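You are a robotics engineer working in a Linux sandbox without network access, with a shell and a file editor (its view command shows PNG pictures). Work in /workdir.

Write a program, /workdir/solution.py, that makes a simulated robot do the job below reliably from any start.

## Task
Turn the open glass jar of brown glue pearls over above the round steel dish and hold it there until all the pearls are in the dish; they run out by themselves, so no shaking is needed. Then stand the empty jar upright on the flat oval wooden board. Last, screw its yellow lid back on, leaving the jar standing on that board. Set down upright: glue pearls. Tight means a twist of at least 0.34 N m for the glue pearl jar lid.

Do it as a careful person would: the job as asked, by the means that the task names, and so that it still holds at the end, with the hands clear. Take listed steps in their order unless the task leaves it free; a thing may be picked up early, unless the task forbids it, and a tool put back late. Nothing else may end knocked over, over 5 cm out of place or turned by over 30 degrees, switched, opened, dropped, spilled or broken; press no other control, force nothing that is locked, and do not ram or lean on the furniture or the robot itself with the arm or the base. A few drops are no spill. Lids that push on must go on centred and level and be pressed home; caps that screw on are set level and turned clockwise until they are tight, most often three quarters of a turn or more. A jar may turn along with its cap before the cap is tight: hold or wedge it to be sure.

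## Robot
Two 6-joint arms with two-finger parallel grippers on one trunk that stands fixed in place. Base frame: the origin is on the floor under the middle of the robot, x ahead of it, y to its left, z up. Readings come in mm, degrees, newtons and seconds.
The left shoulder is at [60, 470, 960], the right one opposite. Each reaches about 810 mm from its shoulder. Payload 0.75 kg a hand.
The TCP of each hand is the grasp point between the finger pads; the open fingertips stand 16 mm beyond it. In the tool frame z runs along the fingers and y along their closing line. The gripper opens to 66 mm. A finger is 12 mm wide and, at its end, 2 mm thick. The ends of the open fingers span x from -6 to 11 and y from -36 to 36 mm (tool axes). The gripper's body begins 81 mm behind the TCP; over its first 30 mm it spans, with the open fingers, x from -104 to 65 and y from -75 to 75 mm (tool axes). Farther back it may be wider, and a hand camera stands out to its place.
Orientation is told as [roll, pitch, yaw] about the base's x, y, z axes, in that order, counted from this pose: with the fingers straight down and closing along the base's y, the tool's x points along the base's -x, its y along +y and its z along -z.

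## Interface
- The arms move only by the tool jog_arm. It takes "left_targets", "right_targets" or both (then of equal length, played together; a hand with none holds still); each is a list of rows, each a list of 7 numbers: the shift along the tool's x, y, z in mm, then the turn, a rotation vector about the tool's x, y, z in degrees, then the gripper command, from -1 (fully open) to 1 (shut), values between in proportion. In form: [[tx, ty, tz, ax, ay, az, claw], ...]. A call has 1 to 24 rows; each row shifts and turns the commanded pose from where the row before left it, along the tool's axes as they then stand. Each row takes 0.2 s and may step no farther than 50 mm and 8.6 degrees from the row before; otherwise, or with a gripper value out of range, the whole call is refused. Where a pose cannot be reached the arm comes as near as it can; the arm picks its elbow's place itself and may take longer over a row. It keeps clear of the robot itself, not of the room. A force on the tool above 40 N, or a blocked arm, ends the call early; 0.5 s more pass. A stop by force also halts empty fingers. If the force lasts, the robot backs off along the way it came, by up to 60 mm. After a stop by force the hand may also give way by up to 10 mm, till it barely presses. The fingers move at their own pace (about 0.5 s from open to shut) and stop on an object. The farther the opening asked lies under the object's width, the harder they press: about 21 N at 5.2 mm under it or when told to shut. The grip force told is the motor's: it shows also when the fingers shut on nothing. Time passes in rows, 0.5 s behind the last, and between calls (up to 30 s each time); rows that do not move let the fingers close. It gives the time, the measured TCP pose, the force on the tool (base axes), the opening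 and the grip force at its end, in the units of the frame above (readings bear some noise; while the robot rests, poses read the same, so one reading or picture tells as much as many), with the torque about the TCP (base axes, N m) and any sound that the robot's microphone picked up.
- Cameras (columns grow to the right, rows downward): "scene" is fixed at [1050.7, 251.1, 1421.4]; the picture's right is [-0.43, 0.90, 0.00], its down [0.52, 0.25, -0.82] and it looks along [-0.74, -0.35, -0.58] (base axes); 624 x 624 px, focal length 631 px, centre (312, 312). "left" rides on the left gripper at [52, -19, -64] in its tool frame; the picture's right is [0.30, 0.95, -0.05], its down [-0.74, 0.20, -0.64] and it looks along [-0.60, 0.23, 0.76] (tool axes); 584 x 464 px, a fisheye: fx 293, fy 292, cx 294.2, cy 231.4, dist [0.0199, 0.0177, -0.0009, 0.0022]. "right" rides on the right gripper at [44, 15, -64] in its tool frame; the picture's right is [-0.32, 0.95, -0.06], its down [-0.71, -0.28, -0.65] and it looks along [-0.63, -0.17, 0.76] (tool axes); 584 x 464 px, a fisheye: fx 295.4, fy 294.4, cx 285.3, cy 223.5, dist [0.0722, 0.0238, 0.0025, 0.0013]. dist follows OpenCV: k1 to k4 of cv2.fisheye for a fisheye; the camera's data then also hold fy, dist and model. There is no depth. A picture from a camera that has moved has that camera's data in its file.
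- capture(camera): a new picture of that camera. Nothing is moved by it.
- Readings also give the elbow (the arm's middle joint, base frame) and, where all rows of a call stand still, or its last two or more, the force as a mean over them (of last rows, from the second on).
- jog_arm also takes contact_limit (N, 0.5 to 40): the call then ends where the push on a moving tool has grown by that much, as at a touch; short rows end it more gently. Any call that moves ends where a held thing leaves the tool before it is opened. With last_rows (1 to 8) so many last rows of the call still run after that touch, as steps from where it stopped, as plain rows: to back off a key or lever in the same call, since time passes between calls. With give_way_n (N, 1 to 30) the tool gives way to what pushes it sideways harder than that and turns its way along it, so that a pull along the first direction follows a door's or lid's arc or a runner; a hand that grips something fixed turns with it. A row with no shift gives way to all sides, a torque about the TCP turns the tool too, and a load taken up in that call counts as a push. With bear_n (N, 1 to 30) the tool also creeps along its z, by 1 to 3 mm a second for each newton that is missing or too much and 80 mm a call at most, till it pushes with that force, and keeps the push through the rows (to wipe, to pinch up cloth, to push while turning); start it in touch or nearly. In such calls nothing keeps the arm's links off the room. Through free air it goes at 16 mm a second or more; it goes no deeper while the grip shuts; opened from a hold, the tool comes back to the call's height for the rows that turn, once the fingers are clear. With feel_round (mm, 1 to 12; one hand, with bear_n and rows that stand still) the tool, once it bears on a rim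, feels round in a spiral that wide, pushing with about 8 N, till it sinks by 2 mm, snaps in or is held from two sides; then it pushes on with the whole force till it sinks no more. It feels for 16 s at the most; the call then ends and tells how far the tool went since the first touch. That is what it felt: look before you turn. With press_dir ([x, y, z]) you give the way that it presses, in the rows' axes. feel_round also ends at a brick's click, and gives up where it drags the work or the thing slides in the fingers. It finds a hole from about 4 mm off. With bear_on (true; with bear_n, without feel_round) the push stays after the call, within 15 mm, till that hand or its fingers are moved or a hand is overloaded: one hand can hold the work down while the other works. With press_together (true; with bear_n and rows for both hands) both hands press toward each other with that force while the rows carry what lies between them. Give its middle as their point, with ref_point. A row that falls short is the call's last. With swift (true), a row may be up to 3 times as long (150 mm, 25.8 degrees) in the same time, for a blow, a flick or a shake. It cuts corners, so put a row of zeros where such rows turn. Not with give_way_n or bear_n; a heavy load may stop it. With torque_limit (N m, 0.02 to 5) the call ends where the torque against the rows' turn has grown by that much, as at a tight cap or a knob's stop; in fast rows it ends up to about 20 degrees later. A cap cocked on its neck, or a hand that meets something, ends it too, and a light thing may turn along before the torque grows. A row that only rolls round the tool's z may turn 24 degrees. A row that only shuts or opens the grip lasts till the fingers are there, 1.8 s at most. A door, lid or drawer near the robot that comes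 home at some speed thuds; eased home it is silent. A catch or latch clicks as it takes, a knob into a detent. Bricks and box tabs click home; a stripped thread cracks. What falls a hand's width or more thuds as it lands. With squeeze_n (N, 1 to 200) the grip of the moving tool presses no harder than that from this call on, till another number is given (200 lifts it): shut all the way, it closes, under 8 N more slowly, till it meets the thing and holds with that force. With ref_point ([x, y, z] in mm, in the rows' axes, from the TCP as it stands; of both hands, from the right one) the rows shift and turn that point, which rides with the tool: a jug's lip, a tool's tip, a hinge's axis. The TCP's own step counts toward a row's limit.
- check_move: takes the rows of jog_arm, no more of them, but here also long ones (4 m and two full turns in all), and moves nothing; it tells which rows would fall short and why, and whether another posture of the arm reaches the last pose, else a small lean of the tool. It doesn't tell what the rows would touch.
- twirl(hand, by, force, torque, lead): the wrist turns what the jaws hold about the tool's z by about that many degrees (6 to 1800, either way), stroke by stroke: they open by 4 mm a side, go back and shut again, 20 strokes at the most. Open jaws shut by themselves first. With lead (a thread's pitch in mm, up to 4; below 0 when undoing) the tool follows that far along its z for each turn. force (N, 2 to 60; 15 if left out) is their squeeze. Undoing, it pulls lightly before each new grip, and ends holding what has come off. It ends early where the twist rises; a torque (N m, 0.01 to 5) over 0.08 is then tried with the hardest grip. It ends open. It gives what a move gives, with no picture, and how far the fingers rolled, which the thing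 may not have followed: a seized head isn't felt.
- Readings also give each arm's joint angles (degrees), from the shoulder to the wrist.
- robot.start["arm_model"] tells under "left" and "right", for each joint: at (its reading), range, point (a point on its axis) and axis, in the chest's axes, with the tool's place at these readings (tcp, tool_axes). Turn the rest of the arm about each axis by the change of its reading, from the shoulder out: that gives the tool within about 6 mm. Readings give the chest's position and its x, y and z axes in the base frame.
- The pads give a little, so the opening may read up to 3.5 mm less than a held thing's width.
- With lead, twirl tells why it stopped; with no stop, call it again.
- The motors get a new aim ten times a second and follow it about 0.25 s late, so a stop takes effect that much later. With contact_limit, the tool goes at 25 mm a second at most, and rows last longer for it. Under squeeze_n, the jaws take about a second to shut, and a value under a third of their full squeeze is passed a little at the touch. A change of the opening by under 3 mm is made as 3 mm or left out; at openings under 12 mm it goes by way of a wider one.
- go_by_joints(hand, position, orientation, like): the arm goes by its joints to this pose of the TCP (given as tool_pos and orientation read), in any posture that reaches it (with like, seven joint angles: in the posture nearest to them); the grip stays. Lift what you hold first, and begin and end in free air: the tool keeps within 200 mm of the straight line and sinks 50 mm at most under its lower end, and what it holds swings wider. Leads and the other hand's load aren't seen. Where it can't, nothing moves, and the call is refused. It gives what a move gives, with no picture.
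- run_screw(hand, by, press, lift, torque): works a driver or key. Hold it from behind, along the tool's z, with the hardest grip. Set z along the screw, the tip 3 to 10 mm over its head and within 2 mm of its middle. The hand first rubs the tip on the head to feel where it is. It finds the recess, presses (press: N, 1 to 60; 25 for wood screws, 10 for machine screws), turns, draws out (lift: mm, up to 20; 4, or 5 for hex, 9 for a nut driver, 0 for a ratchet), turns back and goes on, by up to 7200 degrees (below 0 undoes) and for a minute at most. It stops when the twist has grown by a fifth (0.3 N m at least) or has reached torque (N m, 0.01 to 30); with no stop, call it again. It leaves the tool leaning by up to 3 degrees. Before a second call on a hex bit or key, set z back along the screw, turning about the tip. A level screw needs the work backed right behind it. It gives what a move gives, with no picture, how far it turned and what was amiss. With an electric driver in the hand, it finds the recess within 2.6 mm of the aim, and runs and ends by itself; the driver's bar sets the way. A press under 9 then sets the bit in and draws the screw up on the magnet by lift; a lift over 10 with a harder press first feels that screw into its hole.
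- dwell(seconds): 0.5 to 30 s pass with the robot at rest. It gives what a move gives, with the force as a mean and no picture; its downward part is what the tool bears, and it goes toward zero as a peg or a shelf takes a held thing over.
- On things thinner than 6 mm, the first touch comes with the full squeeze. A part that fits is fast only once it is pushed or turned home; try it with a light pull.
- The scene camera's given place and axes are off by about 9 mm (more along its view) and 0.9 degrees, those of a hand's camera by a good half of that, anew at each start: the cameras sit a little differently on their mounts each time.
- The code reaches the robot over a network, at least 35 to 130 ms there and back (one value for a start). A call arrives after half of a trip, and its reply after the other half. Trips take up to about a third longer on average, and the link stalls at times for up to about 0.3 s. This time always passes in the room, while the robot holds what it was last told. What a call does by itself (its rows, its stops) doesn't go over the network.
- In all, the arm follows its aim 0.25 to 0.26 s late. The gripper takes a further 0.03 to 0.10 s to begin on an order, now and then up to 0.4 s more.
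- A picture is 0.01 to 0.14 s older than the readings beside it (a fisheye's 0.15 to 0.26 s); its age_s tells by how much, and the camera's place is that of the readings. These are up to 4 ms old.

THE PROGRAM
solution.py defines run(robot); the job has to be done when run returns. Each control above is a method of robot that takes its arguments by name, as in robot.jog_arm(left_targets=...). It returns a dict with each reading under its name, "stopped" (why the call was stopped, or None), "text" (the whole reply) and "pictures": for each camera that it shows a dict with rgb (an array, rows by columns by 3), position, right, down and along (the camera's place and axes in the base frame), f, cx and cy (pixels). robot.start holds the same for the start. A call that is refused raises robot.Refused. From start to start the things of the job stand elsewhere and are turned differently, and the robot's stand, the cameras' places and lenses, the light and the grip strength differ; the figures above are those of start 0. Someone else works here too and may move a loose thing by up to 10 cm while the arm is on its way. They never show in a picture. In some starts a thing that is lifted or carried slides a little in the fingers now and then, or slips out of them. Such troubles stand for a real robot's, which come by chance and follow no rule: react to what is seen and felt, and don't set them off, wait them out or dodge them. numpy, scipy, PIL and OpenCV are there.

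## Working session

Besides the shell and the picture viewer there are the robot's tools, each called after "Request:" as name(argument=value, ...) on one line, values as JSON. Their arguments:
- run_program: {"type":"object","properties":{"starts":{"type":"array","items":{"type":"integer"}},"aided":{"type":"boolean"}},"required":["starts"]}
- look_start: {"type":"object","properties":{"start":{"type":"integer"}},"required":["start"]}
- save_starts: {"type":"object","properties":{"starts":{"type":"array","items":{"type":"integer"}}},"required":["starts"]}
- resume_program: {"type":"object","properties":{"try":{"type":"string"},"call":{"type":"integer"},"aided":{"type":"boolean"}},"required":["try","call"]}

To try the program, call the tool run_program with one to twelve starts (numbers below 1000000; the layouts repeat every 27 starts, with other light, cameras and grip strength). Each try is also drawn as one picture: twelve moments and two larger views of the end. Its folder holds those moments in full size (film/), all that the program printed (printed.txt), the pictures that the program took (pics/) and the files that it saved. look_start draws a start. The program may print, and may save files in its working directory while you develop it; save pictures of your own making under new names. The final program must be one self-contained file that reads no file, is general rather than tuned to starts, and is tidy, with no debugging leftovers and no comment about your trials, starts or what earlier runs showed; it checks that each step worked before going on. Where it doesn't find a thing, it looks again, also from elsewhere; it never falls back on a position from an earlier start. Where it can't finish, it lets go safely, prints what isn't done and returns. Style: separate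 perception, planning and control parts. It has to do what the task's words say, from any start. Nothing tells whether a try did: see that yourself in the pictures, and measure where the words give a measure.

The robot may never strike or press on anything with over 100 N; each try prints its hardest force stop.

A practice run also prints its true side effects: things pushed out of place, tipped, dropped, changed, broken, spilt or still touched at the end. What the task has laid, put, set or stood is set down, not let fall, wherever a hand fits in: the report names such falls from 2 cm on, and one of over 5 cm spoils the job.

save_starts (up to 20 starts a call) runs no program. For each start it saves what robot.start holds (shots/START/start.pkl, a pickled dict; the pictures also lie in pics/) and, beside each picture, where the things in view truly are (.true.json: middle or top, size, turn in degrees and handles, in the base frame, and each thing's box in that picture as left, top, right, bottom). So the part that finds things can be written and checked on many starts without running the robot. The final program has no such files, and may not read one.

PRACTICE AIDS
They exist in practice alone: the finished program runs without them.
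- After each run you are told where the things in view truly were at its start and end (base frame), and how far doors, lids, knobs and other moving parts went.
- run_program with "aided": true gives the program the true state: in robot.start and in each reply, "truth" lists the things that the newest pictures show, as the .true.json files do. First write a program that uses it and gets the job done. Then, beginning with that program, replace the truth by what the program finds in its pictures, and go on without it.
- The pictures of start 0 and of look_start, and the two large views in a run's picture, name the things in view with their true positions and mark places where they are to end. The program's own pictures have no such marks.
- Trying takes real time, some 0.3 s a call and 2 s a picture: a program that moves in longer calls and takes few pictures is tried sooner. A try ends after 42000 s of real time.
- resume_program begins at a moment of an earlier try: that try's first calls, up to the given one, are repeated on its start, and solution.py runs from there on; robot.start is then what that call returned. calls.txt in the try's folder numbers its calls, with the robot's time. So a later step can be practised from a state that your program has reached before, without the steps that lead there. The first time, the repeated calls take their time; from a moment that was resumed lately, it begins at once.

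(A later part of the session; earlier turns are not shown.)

```bash
cd /workdir/dev && ls -la . src x && cat src/a_geometry.py && cat src/b_perception.py
```

```text
.:
total 92
drwxr-xr-x 4 agent agent 4096 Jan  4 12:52 .
drwxr-xr-x 8 agent agent 4096 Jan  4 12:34 ..
-rw-r--r-- 1 agent agent 3671 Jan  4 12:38 fing.py
-rw-r--r-- 1 agent agent 3150 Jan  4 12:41 geo.py
-rw-r--r-- 1 agent agent  960 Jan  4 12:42 lib.py
-rw-r--r-- 1 agent agent  142 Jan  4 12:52 mk.sh
-rw-r--r-- 1 agent agent 1022 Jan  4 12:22 montage.py
-rw-r--r-- 1 agent agent  546 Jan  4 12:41 pics.py
-rw-r--r-- 1 agent agent  556 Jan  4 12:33 rec.py
-rw-r--r-- 1 agent agent 4077 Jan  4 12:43 sfm.py
drwxr-xr-x 2 agent agent 4096 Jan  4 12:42 src
-rw-r--r-- 1 agent agent  915 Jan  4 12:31 t1.py
-rw-r--r-- 1 agent agent 1319 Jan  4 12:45 t10.py
-rw-r--r-- 1 agent agent  195 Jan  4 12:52 t11.py
-rw-r--r-- 1 agent agent  970 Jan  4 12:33 t2.py
-rw-r--r-- 1 agent agent  634 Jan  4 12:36 t3.py
-rw-r--r-- 1 agent agent  284 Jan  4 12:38 t4.py
-rw-r--r-- 1 agent agent  392 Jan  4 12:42 t5.py
-rw-r--r-- 1 agent agent  859 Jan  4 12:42 t6.py
-rw-r--r-- 1 agent agent  821 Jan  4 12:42 t7.py
-rw-r--r-- 1 agent agent  909 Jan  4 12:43 t8.py
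-rw-r--r-- 1 agent agent  579 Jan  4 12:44 t9.py
drwxr-xr-x 2 agent agent 4096 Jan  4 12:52 x

src:
total 24
drwxr-xr-x 2 agent agent  4096 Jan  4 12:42 .
drwxr-xr-x 4 agent agent  4096 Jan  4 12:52 ..
-rw-r--r-- 1 agent agent  2334 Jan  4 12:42 a_geometry.py
-rw-r--r-- 1 agent agent 10716 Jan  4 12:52 b_perception.py

x:
total 48
drwxr-xr-x 2 agent agent 4096 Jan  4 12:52 .
drwxr-xr-x 4 agent agent 4096 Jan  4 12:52 ..
-rw-r--r-- 1 agent agent 4589 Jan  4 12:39 base.py
-rw-r--r-- 1 agent agent 1880 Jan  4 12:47 base2.py
-rw-r--r-- 1 agent agent 1274 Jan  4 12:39 e1.py
-rw-r--r-- 1 agent agent  621 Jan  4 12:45 e2.py
-rw-r--r-- 1 agent agent 1612 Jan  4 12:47 e3.py
-rw-r--r-- 1 agent agent 1678 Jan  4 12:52 e4.py
-rw-r--r-- 1 agent agent 2058 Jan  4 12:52 model1.py
-rw-r--r-- 1 agent agent  313 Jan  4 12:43 per.py
-rw-r--r-- 1 agent agent  373 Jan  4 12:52 see.py
"""Empty a jar of glue pearls into a dish, stand it on a board and screw its lid on.

Lengths are in mm and angles in degrees. A pose is a 4 x 4 matrix. A thing's frame has its
origin in the middle of its foot, with z up.
"""
import itertools
from dataclasses import dataclass

import cv2
import numpy as np
from numpy.linalg import inv, norm
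from scipy.ndimage import map_coordinates, maximum_filter
from scipy.spatial.transform import Rotation

# ======================================================================================
# Geometry
# ======================================================================================

UP = np.array([0.0, 0.0, 1.0])
FINGERS_DOWN = np.diag([-1.0, 1.0, -1.0])


def turn(vector):
    """The rotation matrix of a rotation vector."""
    return cv2.Rodrigues(np.radians(np.asarray(vector, float)))[0]


def turn_vector(matrix):
    return Rotation.from_matrix(matrix[:3, :3]).as_rotvec(degrees=True)


def turn_onto(a, b):
    """The smallest rotation that takes direction a to direction b."""
    axis = np.cross(a, b)
    return turn(axis / max(norm(axis), 1e-12) * angle(a, b))


def angle(a, b):
    return np.degrees(np.arctan2(norm(np.cross(a, b)), np.dot(a, b)))


def bearing(vector):
    return np.degrees(np.arctan2(vector[1], vector[0]))


def unit(vectors):
    return vectors / np.maximum(norm(vectors, axis=-1, keepdims=True), 1e-12)


def pose(position=(0, 0, 0), rotation=np.eye(3)):
    result = np.eye(4)
    result[:3, :3], result[:3, 3] = rotation, position
    return result


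def pose_from_axes(position, axes):
    u, _, v = np.linalg.svd(np.array(axes, float).T)
    return pose(position, u @ v)


def nudge(step):
    """The pose of a shift and a rotation vector."""
    return pose(step[:3], turn(step[3:]))


def step_between(a, b):
    """The shift and rotation vector, in the axes of a, that lead from pose a to pose b."""
    change = inv(a) @ b
    return np.r_[change[:3, 3], turn_vector(change)]


def raised(place, height):
    return pose(UP * height) @ place


def apply(place, points):
    return np.asarray(points, float) @ place[:3, :3].T + place[:3, 3]


def compass(count):
    """So many level unit vectors, evenly spread."""
    angles = np.arange(count) * 2 * np.pi / count
    return np.c_[np.cos(angles), np.sin(angles), np.zeros(count)]


# ======================================================================================
# Perception
# ======================================================================================

# Colour channels, as weights on the logarithms of red, green and blue. A colour cast or a
# shadow hardly changes their steps.
YELLOW = (-0.6, 1.6, -1.0)
ORANGE = (1.4, -0.8, -0.6)
STEEL = (-1.0, 0.0, 1.0)
DARK = (-0.3, -0.4, -0.3)


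@dataclass(frozen=True)
class Round:
    """A round or oval shape between two level ellipses: (half length, half width, height)."""
    name: str
    colour: tuple
    contrast: float
    low: tuple
    high: tuple
    bore: float = 0.0

    @property
    def oval(self):
        return self.high[0] != self.high[1]

    def walls(self, outward):
        """For each wall: its lower and upper edge points with these normals, and its sense."""
        def edge(a, b, height):
            stretched = outward * [a, b, 0]
            return unit(stretched) * [a, b, 0] + UP * height

        yield edge(*self.low), edge(*self.high), 1
        if self.bore:
            yield (edge(self.bore, self.bore, self.low[2]),
                   edge(self.bore, self.bore, self.high[2]), -1)

    def outline(self, eye):
        """Silhouette points as seen from the eye, and the silhouette's direction at them."""
        outward = compass(72)
        along = np.cross(UP, outward)
        low, high, _ = next(self.walls(outward))
        facing = np.sum(np.cross(along, high - low) * (eye - high), axis=1) > 0
        return np.where(facing[:, None], low, high), along


JAR = Round("jar", YELLOW, 0.15, (30.4, 30.4, 81.3), (30.4, 30.4, 83.2), bore=27.3)
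LID = Round("lid", YELLOW, 0.15, (30.3, 30.3, 0.5), (30.2, 30.2, 14.5))
DISH = Round("dish", STEEL, 0.08, (37.0, 37.0, 0.0), (54.8, 54.8, 36.0))
BOARD = Round("board", ORANGE, 0.15, (73.7, 48.9, 1.0), (73.7, 48.9, 19.5))


@dataclass(frozen=True)
class Fingers:
    """The edges of the two fingers that a hand's camera sees, in the tool's frame."""
    opening: float
    colour = DARK
    contrast = 0.3
    EDGES = (((-17.4, 4.25, -30.0), (-1.0, -0.24, 15.5), 14),
             ((-1.0, -0.24, 15.5), (8.7, -0.24, 15.5), 6),
             ((8.7, 1.8, 15.5), (15.9, 17.0, -20.0), 12))

    def outline(self, eye):
        points, directions = [], []
        for side, (first, last, count) in itertools.product((-1, 1), self.EDGES):
            ends = (np.array([first, last]) + [0, self.opening / 2, 0]) * [1, side, 1]
            way = unit(ends[1] - ends[0])
            points.append(np.linspace(ends[0] + 2 * way, ends[1] - 2 * way, count))
            directions.append(np.tile(-side * way, (count, 1)))
        return np.vstack(points), np.vstack(directions)


class View:
    """A picture with its lens and the place where its camera is believed to be."""

    def __init__(self, picture, place=None):
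        self.picture = picture
        self.place = self.stated_place(picture) if place is None else place
        smooth = cv2.GaussianBlur(np.asarray(picture["rgb"], np.float32), (0, 0), 0.7)
        self.rgb = smooth
        self.log_rgb = np.log(smooth + 30)

    @staticmethod
    def stated_place(picture):
        return pose_from_axes(picture["position"], [picture[k] for k in ("right", "down", "along")])

    def channel(self, colour):
        return self.log_rgb @ np.float32(colour)

    def pixels(self, points):
        """Where points, given in the camera's frame, appear."""
        lens = self.picture
        x, y, z = np.moveaxis(points, -1, 0)
        if lens.get("model") == "fisheye":
            radius = np.hypot(x, y) + 1e-9
            theta = np.arctan2(radius, z)
            scale = theta * np.polyval([*lens["dist"][::-1], 1], theta ** 2) / radius
        else:
            scale = 1 / np.maximum(z, 1e-3)
        return np.stack([lens["f"] * x * scale + lens["cx"],
                         lens.get("fy", lens["f"]) * y * scale + lens["cy"]], axis=-1)

    def project(self, points):
        """Where points, given in the base frame, appear."""
        return self.pixels(apply(inv(self.place), points))

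    def shows(self, pixels):
        rows, columns = self.rgb.shape[:2]
        return np.all((pixels > 3) & (pixels < [columns - 4, rows - 4]), axis=-1)

    def trace(self, shape, seen):
        """Outline points, their pixels and outward normals, for a pose in the camera's frame."""
        points, directions = shape.outline(inv(seen)[:3, 3])
        pixels = self.pixels(apply(seen, points))
        along = unit(self.pixels(apply(seen, points + 0.1 * directions)) - pixels)
        return points, pixels, np.c_[-along[:, 1], along[:, 0]]


def sample(image, pixels):
    return map_coordinates(image, [pixels[..., 1], pixels[..., 0]], order=1, mode="nearest")


def find_edges(view, shape, pixels, normals, reach):
    """Along each normal, where the shape's colour ends, and whether it does so clearly."""
    offsets = np.arange(-reach - 2, reach + 2.01, 0.25)
    probes = pixels[:, None] + normals[:, None] * offsets[:, None]
    rgb = np.stack([sample(view.rgb[..., k], probes) for k in range(3)], axis=-1)
    profile = np.log(rgb + 30) @ shape.colour
    fall, offsets = profile[:, :-8] - profile[:, 8:], offsets[4:-4]
    best = np.argmax(fall * np.exp(-0.5 * (offsets / reach) ** 2), axis=1)
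    each = np.arange(len(best))
    # The logarithm shifts a blurred edge towards its dark side; the plain colours don't.
    change = rgb[:, :-8] - rgb[:, 8:]
    slope = np.einsum("nkc,nc->nk", change, change[each, best])
    slope *= np.abs(offsets - offsets[best][:, None]) <= 1.5
    weights = np.maximum(slope - 0.7 * slope.max(axis=1, keepdims=True), 0) + 1e-9
    offset = weights @ offsets / weights.sum(axis=1)
    clear = (fall[each, best] > 0.4 * shape.contrast) & view.shows(pixels)
    return pixels + normals * offset[:, None], clear


@dataclass
class Fit:
    seen: np.ndarray         # the shape's pose in the camera's frame
    support: float           # the share of its outline that the picture bears out
    information: np.ndarray  # the inverse covariance of the fit's six parameters


def fit_outline(view, shape, seen_at, spread, reaches=(5, 3, 2, 1.5), step=np.zeros(6)):
    """Lay a shape's outline on the picture's edges.

    seen_at turns six parameters into a pose in the camera's frame; spread tells how far from
    zero they are expected to lie.
    """
    prior = np.diag(1 / np.square(spread))
    for reach in reaches:
        points, pixels, normals = view.trace(shape, seen_at(step))
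        edges, clear = find_edges(view, shape, pixels, normals, reach)

        def misses(at):
            return np.sum((view.pixels(apply(seen_at(at), points)) - edges) * normals, axis=1)

        for _ in range(4):
            miss = misses(step)
            slopes = np.array([(misses(step + 1e-3 * e) - miss) / 1e-3 for e in np.eye(6)])
            weighted = slopes * clear / (1 + (miss / (0.4 * reach)) ** 2) / 0.5 ** 2
            information = weighted @ slopes.T
            step = step - np.linalg.solve(information + prior, weighted @ miss + prior @ step)
    return Fit(seen_at(step), np.mean(clear & (np.abs(misses(step)) < 1.2)), information)


def find_mount(view, stated, opening):
    """The place of a hand's camera in the tool's frame, from the outline of the fingers."""
    fingers = Fingers(opening)
    points, _, normals = view.trace(fingers, inv(stated))
    across, along = np.arange(-12, 12.1, 1.5), np.arange(-21, 21.1, 3)
    shifts = np.array(list(itertools.product(across, across, along)))
    pixels = view.pixels(apply(inv(stated), points) - shifts[:, None])
    dark = view.channel(DARK)
    score = sum(np.tanh(sample(dark, pixels - normals * k) - sample(dark, pixels + normals * k))
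                for k in (3, 7)).mean(axis=1)
    fit = fit_outline(view, fingers, lambda step: inv(stated @ nudge(step)),
                      (3.2, 3.2, 6.3, 0.3, 0.3, 0.3), (8, 4, 2, 1.5),
                      np.r_[shifts[score.argmax()], 0, 0, 0])
    return inv(fit.seen), fit.support


def candidates(view, shape, centre, extent, count=3):
    """The likeliest poses of an upright shape whose foot is at the centre's height."""
    cell, border = 2.0, 40
    xs, ys = (c + cell * np.arange(-(e // cell) - border, e // cell + border + 1)
              for c, e in zip(centre, extent))
    ground = np.stack([*np.meshgrid(xs, ys, indexing="ij"),
                       np.full((len(xs), len(ys)), centre[2])], axis=-1)
    image = view.channel(shape.colour)

    def slopes(height):
        pixels = view.project(ground + UP * height)
        flat = cv2.GaussianBlur(sample(image, pixels), (0, 0), 0.6 if shape.bore else 1.0)
        slope = np.stack(np.gradient(flat), axis=-1) * view.shows(pixels)[..., None]
        return slope / (norm(slope, axis=-1, keepdims=True) + 0.2 * shape.contrast)

    def window(array, point):
        i, j = np.round(point[:2] / cell).astype(int) + border
        return array[i:i + len(xs) - 2 * border, j:j + len(ys) - 2 * border]

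    low_slopes, high_slopes = slopes(shape.low[2]), slopes(shape.high[2])
    to_eye = np.float32(view.place[:3, 3] - window(ground, np.zeros(3)))
    yaws = range(0, 180, 10) if shape.oval else [0]
    scores = np.zeros((len(yaws), *to_eye.shape[:2]), np.float32)
    for outward in compass(32):
        on_low, on_high = ((s @ np.float32(-outward[:2])) for s in (low_slopes, high_slopes))
        on_low, on_high = on_low * np.abs(on_low), on_high * np.abs(on_high)
        for score, yaw in zip(scores, yaws):
            spin = turn(UP * yaw)
            for low, high, sense in shape.walls(outward @ spin):
                low, high = spin @ low, spin @ high
                wall = sense * np.cross(np.cross(UP, outward), high - low)
                facing = to_eye @ np.float32(wall) > high @ wall
                score += sense * np.where(facing, window(on_low, low), window(on_high, high))
    best = scores.max(axis=0) / (64 if shape.bore else 32)
    peaks = np.argwhere((best == maximum_filter(best, 11)) & (best > 0.05))
    peaks = sorted(map(tuple, peaks), key=lambda peak: -best[peak])[:count]
    return [(best[i, j], pose(ground[i + border, j + border], turn(UP * yaws[scores[:, i, j].argmax()])))
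            for i, j in peaks]


def refine(view, shape, place, shift=10.0, lean=4.0, reaches=(5, 3, 2, 1.5)):
    """Fit a shape that is within a few pixels of this place."""
    middle = pose(UP * shape.high[2])
    before, after = inv(view.place) @ place @ middle, inv(middle)
    return fit_outline(view, shape, lambda step: before @ nudge(step) @ after,
                       (shift, shift, shift, lean, lean, 10 if shape.oval else 1e-3), reaches)
```

```bash
cd /workdir/dev && cat mk.sh rec.py geo.py lib.py && cat x/base.py x/base2.py
```

```text
cd /workdir/dev; cat src/a_geometry.py src/b_perception.py x/per.py x/base.py x/base2.py x/model1.py x/see.py x/$1.py rec.py > ../solution.py

# ---- development recorder ----
import pickle as _pk, time as _tm
class _Rec:
    def __init__(s, robot):
        s.r=robot; s.start=robot.start; s.Refused=robot.Refused; s.log=[('start',{},robot.start)]
    def __getattr__(s, n):
        f=getattr(s.r,n)
        def g(**k):
            try: o=f(**k)
            except s.r.Refused as e:
                print('REFUSED',n,e); raise
            s.log.append((n,k,o)); return o
        return g
_run=run
def run(robot):
    r=_Rec(robot)
    try: _run(r)
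    finally: _pk.dump(r.log,open('log.pkl','wb'))
import json, cv2, numpy as np, pickle, sys
from scipy.spatial.transform import Rotation as Ro
np.set_printoptions(precision=2,suppress=True,linewidth=200)
R0=np.diag([-1.,1,-1])
def toolR(o): return Ro.from_euler('xyz',o,degrees=True).as_matrix()@R0
def camR(p):
    M=np.array([p['right'],p['down'],p['along']],float).T
    u,_,v=np.linalg.svd(M); return u@v
def proj_c(p,X):
    X=np.asarray(X,float)
    if p.get('model')=='fisheye':
        r=np.hypot(X[...,0],X[...,1])+1e-12; th=np.arctan2(r,X[...,2]); k=p['dist']; t2=th*th
        d=th*(1+t2*(k[0]+t2*(k[1]+t2*(k[2]+t2*k[3]))))/r
    else: d=1/X[...,2]
    return np.stack([p['f']*X[...,0]*d+p['cx'],p.get('fy',p['f'])*X[...,1]*d+p['cy']],-1)
def proj(p,X,R=None,t=None):
    R=camR(p) if R is None else R; t=np.array(p['position']) if t is None else t
    return proj_c(p,(np.asarray(X)-t)@R)
def circle(c,a,b=None,yaw=0,n=72):
    b=b or a; t=np.linspace(0,2*np.pi,n,endpoint=False); y=np.radians(yaw)
    x=a*np.cos(t); v=b*np.sin(t)
    return np.c_[c[0]+x*np.cos(y)-v*np.sin(y),c[1]+x*np.sin(y)+v*np.cos(y),np.full(n,c[2])]
def draw(im,uv,col=(0,0,255),closed=True,sc=1):
    cv2.polylines(im,[np.round(((uv+.5)*sc-.5)*16).astype(np.int32)],closed,col,1,cv2.LINE_AA,4)
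def load(i):
    s=pickle.load(open(f'/workdir/shots/{i}/start.pkl','rb'))
    T={c:json.load(open(f'/workdir/shots/{i}/pics/000_{c}.true.json'))['things'] for c in('scene','left','right')}
    return s,T
def short(n): return {'glue pearl jar':'jar','screw dish':'dish','oval beech plaque':'board','glue pearl jar lid':'lid','turner wax stick':'wax'}.get(n,'crepe')
def allthings(T): return {short(o['name']):o for c in T for o in T[c]}
IDX=[0,1,3,4,5,6]
def rot(v): return cv2.Rodrigues(np.asarray(v,float))[0]
def rotvec(R): return Ro.from_matrix(R).as_rotvec()
class Kin:
    def __init__(s,start,h):
        m=start['arm_model'][h]; c=np.array([0,0,960.])
        s.q0=np.array(m['at'])[IDX]; s.ax=np.array(m['axis'])[IDX]; s.ax/=np.linalg.norm(s.ax,axis=1)[:,None]
        s.pt=np.array(m['point'])[IDX]+c; s.rng=np.array(m['range'])[IDX]; s.p0=np.array(m['tcp'])+c
        u,_,v=np.linalg.svd(np.array(m['tool_axes']).T); s.R0=u@v
    def fk(s,q,jac=False):
        R=np.eye(3); t=np.zeros(3); A=[];P=[]
        for a,p,d in zip(s.ax,s.pt,np.radians(q-s.q0)):
            A.append(R@a); P.append(R@p+t)
            Q=rot(a*d); t=R@(p-Q@p)+t; R=R@Q
        p=R@s.p0+t; R=R@s.R0
        if not jac: return p,R
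        A=np.array(A);P=np.array(P)
        return p,R,np.vstack([np.cross(A,p-P).T,A.T])
    def ik(s,p,R,q):
        q=np.array(q,float)
        for i in range(50):
            pp,RR,J=s.fk(q,True); J[3:]*=200
            e=np.r_[p-pp,200*rotvec(R@RR.T)]
            if np.abs(e).max()<1e-3: break
            q+=np.degrees(np.clip(np.linalg.solve(J.T@J+1e-1*np.eye(6),J.T@e),-.3,.3))
        return q
def loadlog(run): return pickle.load(open(f'/workdir/runs/{run}/log.pkl','rb'))
def captures(L):
    out=[]; last=L[0][2]
    for i,(n,k,r) in enumerate(L):
        if 't' in r: last=r
        if n=='capture': out.append((i,k['camera'],r['pictures'][k['camera']],last,r.get('truth')))
    return out
import glob
from geo import json,pickle,sys,load,loadlog,captures,allthings,short,draw,toolR,IDX
from montage import montage
for f in sorted(glob.glob('/workdir/dev/src/*.py')): exec(compile(open(f).read(),f,'exec'))
SH={'jar':JAR,'lid':LID,'dish':DISH,'board':BOARD}
def tpose(o): return pose([*o['centre'][:2],o['foot_top_z'][0]],turn(UP*o['yaw']))
def toolT(r,h): return pose(r[h+'_tool_pos'],toolR(r[h+'_orientation']))
def overlay(view,items,sc=1,crop=None):
    im=cv2.resize(view.picture['rgb'][...,::-1],None,fx=sc,fy=sc,interpolation=cv2.INTER_CUBIC)
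    for shape,seen in items:
        _,px,n=view.trace(shape,seen)
        for u in px:
            if np.abs(u).max()<5000: cv2.circle(im,tuple(np.round(((u+.5)*sc-.5)*16).astype(int).tolist()),14,(255,0,0),-1,cv2.LINE_AA,4)
    if crop:
        c=np.clip((px.mean(0)*sc).astype(int),0,im.shape[1::-1]); im=np.pad(im,((crop,crop),(crop,crop),(0,0)))[c[1]:c[1]+2*crop,c[0]:c[0]+2*crop]
    return im
import cv2, numpy as np
from scipy.spatial.transform import Rotation
np.set_printoptions(precision=2,suppress=True,linewidth=200)
DOWN=np.diag([-1.,1,-1])
def turn(v): return cv2.Rodrigues(np.radians(np.asarray(v,float)))[0]
def turn_vector(R): return Rotation.from_matrix(R[:3,:3]).as_rotvec(degrees=True)
def pose(p=(0,0,0),R=None):
    T=np.eye(4); T[:3,3]=p
    if R is not None: T[:3,:3]=R
    return T
inv=np.linalg.inv
def square(M):
    u,_,v=np.linalg.svd(M); return u@v
J6=[0,1,3,4,5,6]
class Chain:
    def __init__(s,start,h):
        m=start['arm_model'][h]; c=np.array(start['chest position'])
        s.q0=np.array(m['at'])[J6]; s.ax=np.array(m['axis'])[J6]; s.ax/=np.linalg.norm(s.ax,axis=1)[:,None]
        s.pt=np.array(m['point'])[J6]+c; s.rng=np.array(m['range'])[J6]
        s.T0=pose(np.array(m['tcp'])+c,square(np.array(m['tool_axes']).T))
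    def fk(s,q,jac=False):
        T=np.eye(4); A=[];P=[]
        for a,p,d in zip(s.ax,s.pt,q-s.q0):
            A.append(T[:3,:3]@a); P.append(T[:3,:3]@p+T[:3,3])
            Q=turn(a*d); T=T@pose(p-Q@p,Q)
        T=T@s.T0
        if not jac: return T
        A=np.array(A);P=np.array(P)
        return T,np.vstack([np.cross(A,T[:3,3]-P).T,A.T])
    def ik(s,G,q):
        q=np.array(q,float)
        for i in range(80):
            T,J=s.fk(q,True); J[3:]*=200
            e=np.r_[G[:3,3]-T[:3,3],200*np.radians(turn_vector(G[:3,:3]@T[:3,:3].T))]
            if np.abs(e).max()<1e-2: return q
            d=np.linalg.solve(J.T@J+4*np.eye(6),J.T@e); q+=np.degrees(d/max(1,np.abs(d).max()/.3))
        return None
    def solve(s,G):
        out=[]
        for q4 in(-100,0,100):
            q=s.ik(G,[40,0,100,q4,60,0])
            if q is None: continue
            if q[4]<0: q=q+[0,0,0,180,-2*q[4],180]
            q=(q+180)%360-180
            if np.all(q>s.rng[:,0]+3) and np.all(q<s.rng[:,1]-3): return q
class Arm:
    def __init__(s,robot,h):
        s.robot=robot; s.h=h; s.ch=Chain(robot.start,h); s.read(robot.start); s.aim=s.T.copy(); s.claw=-1 if s.grip<3 else 1; s.bias=np.zeros(6)
    def read(s,r):
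        h=s.h; s.r=r; s.T=pose(r[h+'_tool_pos'],Rotation.from_euler('xyz',r[h+'_orientation'],degrees=True).as_matrix()@DOWN)
        s.q=np.array(r[h+'_joint angles'])[J6]; s.opening=r[h+'_opening']; s.grip=r[h+'_grasp_force']
    def show(s,t=''):
        r=s.r;h=s.h; print(t,len(s.robot.log)-1,r['t'],r[h+'_tool_pos'],r[h+'_orientation'],'F',r[h+'_force'],r[h+'_torque'],'w',s.opening,s.grip,r['stopped'] or '')
    def play(s,path,**k):
        for i in range(0,len(path),24):
            rows=[]
            for G in path[i:i+24]:
                D=inv(s.aim)@G; rows.append([float(x) for x in (*D[:3,3],*turn_vector(D),s.claw)]); s.aim=G
            r=s.robot.jog_arm(**{s.h+'_targets':rows},**k); s.read(r)
            if r['stopped']: s.show('STOP'); s.aim=s.T.copy(); return False
        return True
    def line(s,G,mm=25,deg=6,**k):
        A=s.aim; v=turn_vector(A[:3,:3].T@G[:3,:3]); d=G[:3,3]-A[:3,3]
        n=int(max(1,np.ceil(np.linalg.norm(d)/mm),np.ceil(np.linalg.norm(v)/deg)))
        return s.play([pose(A[:3,3]+d*u,A[:3,:3]@turn(v*u)) for u in np.arange(1,n+1)/n],**k)
    def joints(s,q):
        q0=s.ch.ik(s.aim,s.q); n=1
        while True:
            P=[s.ch.fk(q0+(q-q0)*u) for u in np.arange(0,n+1)/n]
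            if all(np.linalg.norm(turn_vector(inv(a)@b))<7.5 and np.linalg.norm(a[:3,3]-b[:3,3])<30 for a,b in zip(P,P[1:])): break
            n+=1+n//5
        return s.play(P[1:])
    def settle(s,G,tol=1.0,n=8,gain=0.9):
        qg=s.ch.ik(G,s.q)
        for i in range(n):
            D=inv(G)@s.T
            if np.linalg.norm(D[:3,3])<tol and np.linalg.norm(turn_vector(D))<tol: break
            e=qg-s.ch.ik(s.T,s.q)
            s.play([s.ch.fk(s.ch.ik(s.aim,s.q)+gain*e)])
        print('settled',i,G[:3,3]-s.T[:3,3],turn_vector(inv(G)@s.T))
    def go(s,G,**k):
        lag=s.ch.ik(s.aim,s.q)-s.ch.ik(s.T,s.q)
        return s.line(s.ch.fk(s.ch.ik(G,s.q)+lag),**k)
    def jaws(s,c,n=2,**k):
        s.claw=c; return s.play([s.aim]*n,**k)
    def look(s): return s.robot.capture(camera=s.h)['pictures'][s.h]
def side(yaw,pitch):
    z=np.array([np.cos(np.radians(pitch)),0,-np.sin(np.radians(pitch))]); x=np.array([-z[2],0,z[0]])
    return turn([0,0,yaw])@np.array([x,np.cross(z,x),z]).T
NAMES={'glue pearl jar':'jar','screw dish':'dish','oval beech plaque':'board','glue pearl jar lid':'lid'}
def truth(r): return {NAMES.get(o['name'],o['name']):o for o in r['truth']}
def radial(arm,p): return np.degrees(np.arctan2(p[1]-arm.ch.pt[0][1],p[0]-arm.ch.pt[0][0]))
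OFF={1:dict(right=[-1,-.55,.6,2.6,-.7,2.8],left=[-.5,-.6,.6,.95,-.75,.8])}
HALF=np.array([.12,.8,.35,.3,.2,.2])
class Arm2(Arm):
    def __init__(s,robot,h,start,model):
        s.robot=robot; s.h=h; s.ch=Chain(model,h); s.off=np.array(OFF[start][h]); s.read(robot.start); s.aim=s.T.copy(); s.claw=-1 if s.grip<3 else 1; s.pl=np.zeros(6)
    def read(s,r):
        Arm.read(s,r); s.q=s.ch.ik(s.T,s.q); s.W=s.ch.fk(s.q+s.off)
    def followq(s,Q,**k):
        q=s.q; c=s.ch.ik(s.aim,q); P=[]; last=s.aim
        for qn in Q:
            d=qn-s.off-q; pl=np.clip(s.pl+d/.08,-1,1); c=c+d+HALF*(pl-s.pl); s.pl=pl; q=q+d; G=s.ch.fk(c)
            v=turn_vector(inv(last)@G); n=int(np.ceil(max(np.linalg.norm(v)/8,1)))
            P+=[pose(last[:3,3]+(G[:3,3]-last[:3,3])*u,last[:3,:3]@turn(v*u)) for u in np.arange(1,n+1)/n]; last=G
        return s.play(P,**k)
    def follow(s,path,**k):
        Q=[s.q+s.off]
        for G in path: Q.append(s.ch.ik(G,Q[-1]))
        return s.followq(Q[1:],**k)
    def to(s,G,mm=20,deg=6,**k):
        A=s.W; v=turn_vector(A[:3,:3].T@G[:3,:3]); d=G[:3,3]-A[:3,3]
        n=int(max(1,np.ceil(np.linalg.norm(d)/mm),np.ceil(np.linalg.norm(v)/deg)))
        return s.follow([pose(A[:3,3]+d*u,A[:3,:3]@turn(v*u)) for u in np.arange(1,n+1)/n],**k)
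    def swing(s,G):
        q=s.ch.solve(G); q0=s.q+s.off; n=int(np.abs(q-q0).max()/4)+2
        return s.followq([q0+(q-q0)*u for u in np.arange(1,n+1)/n])
    def exact(s,G,tol=1,n=8,**k):
        s.to(G,**k)
        for i in range(n):
            if np.linalg.norm(G[:3,3]-s.W[:3,3])<tol: break
            s.to(G)
        print('exact',i,s.W[:3,3]-G[:3,3],turn_vector(s.W[:3,:3]@G[:3,:3].T))
def tell(r,*names):
    T=truth(r); print('   truth',[(n,T[n]['centre'],T[n]['yaw'],T[n]['tilt'],{k:v for k,v in T[n].items() if k not in('name','centre','size','yaw','tilt','box')}) for n in names if n in T])
```

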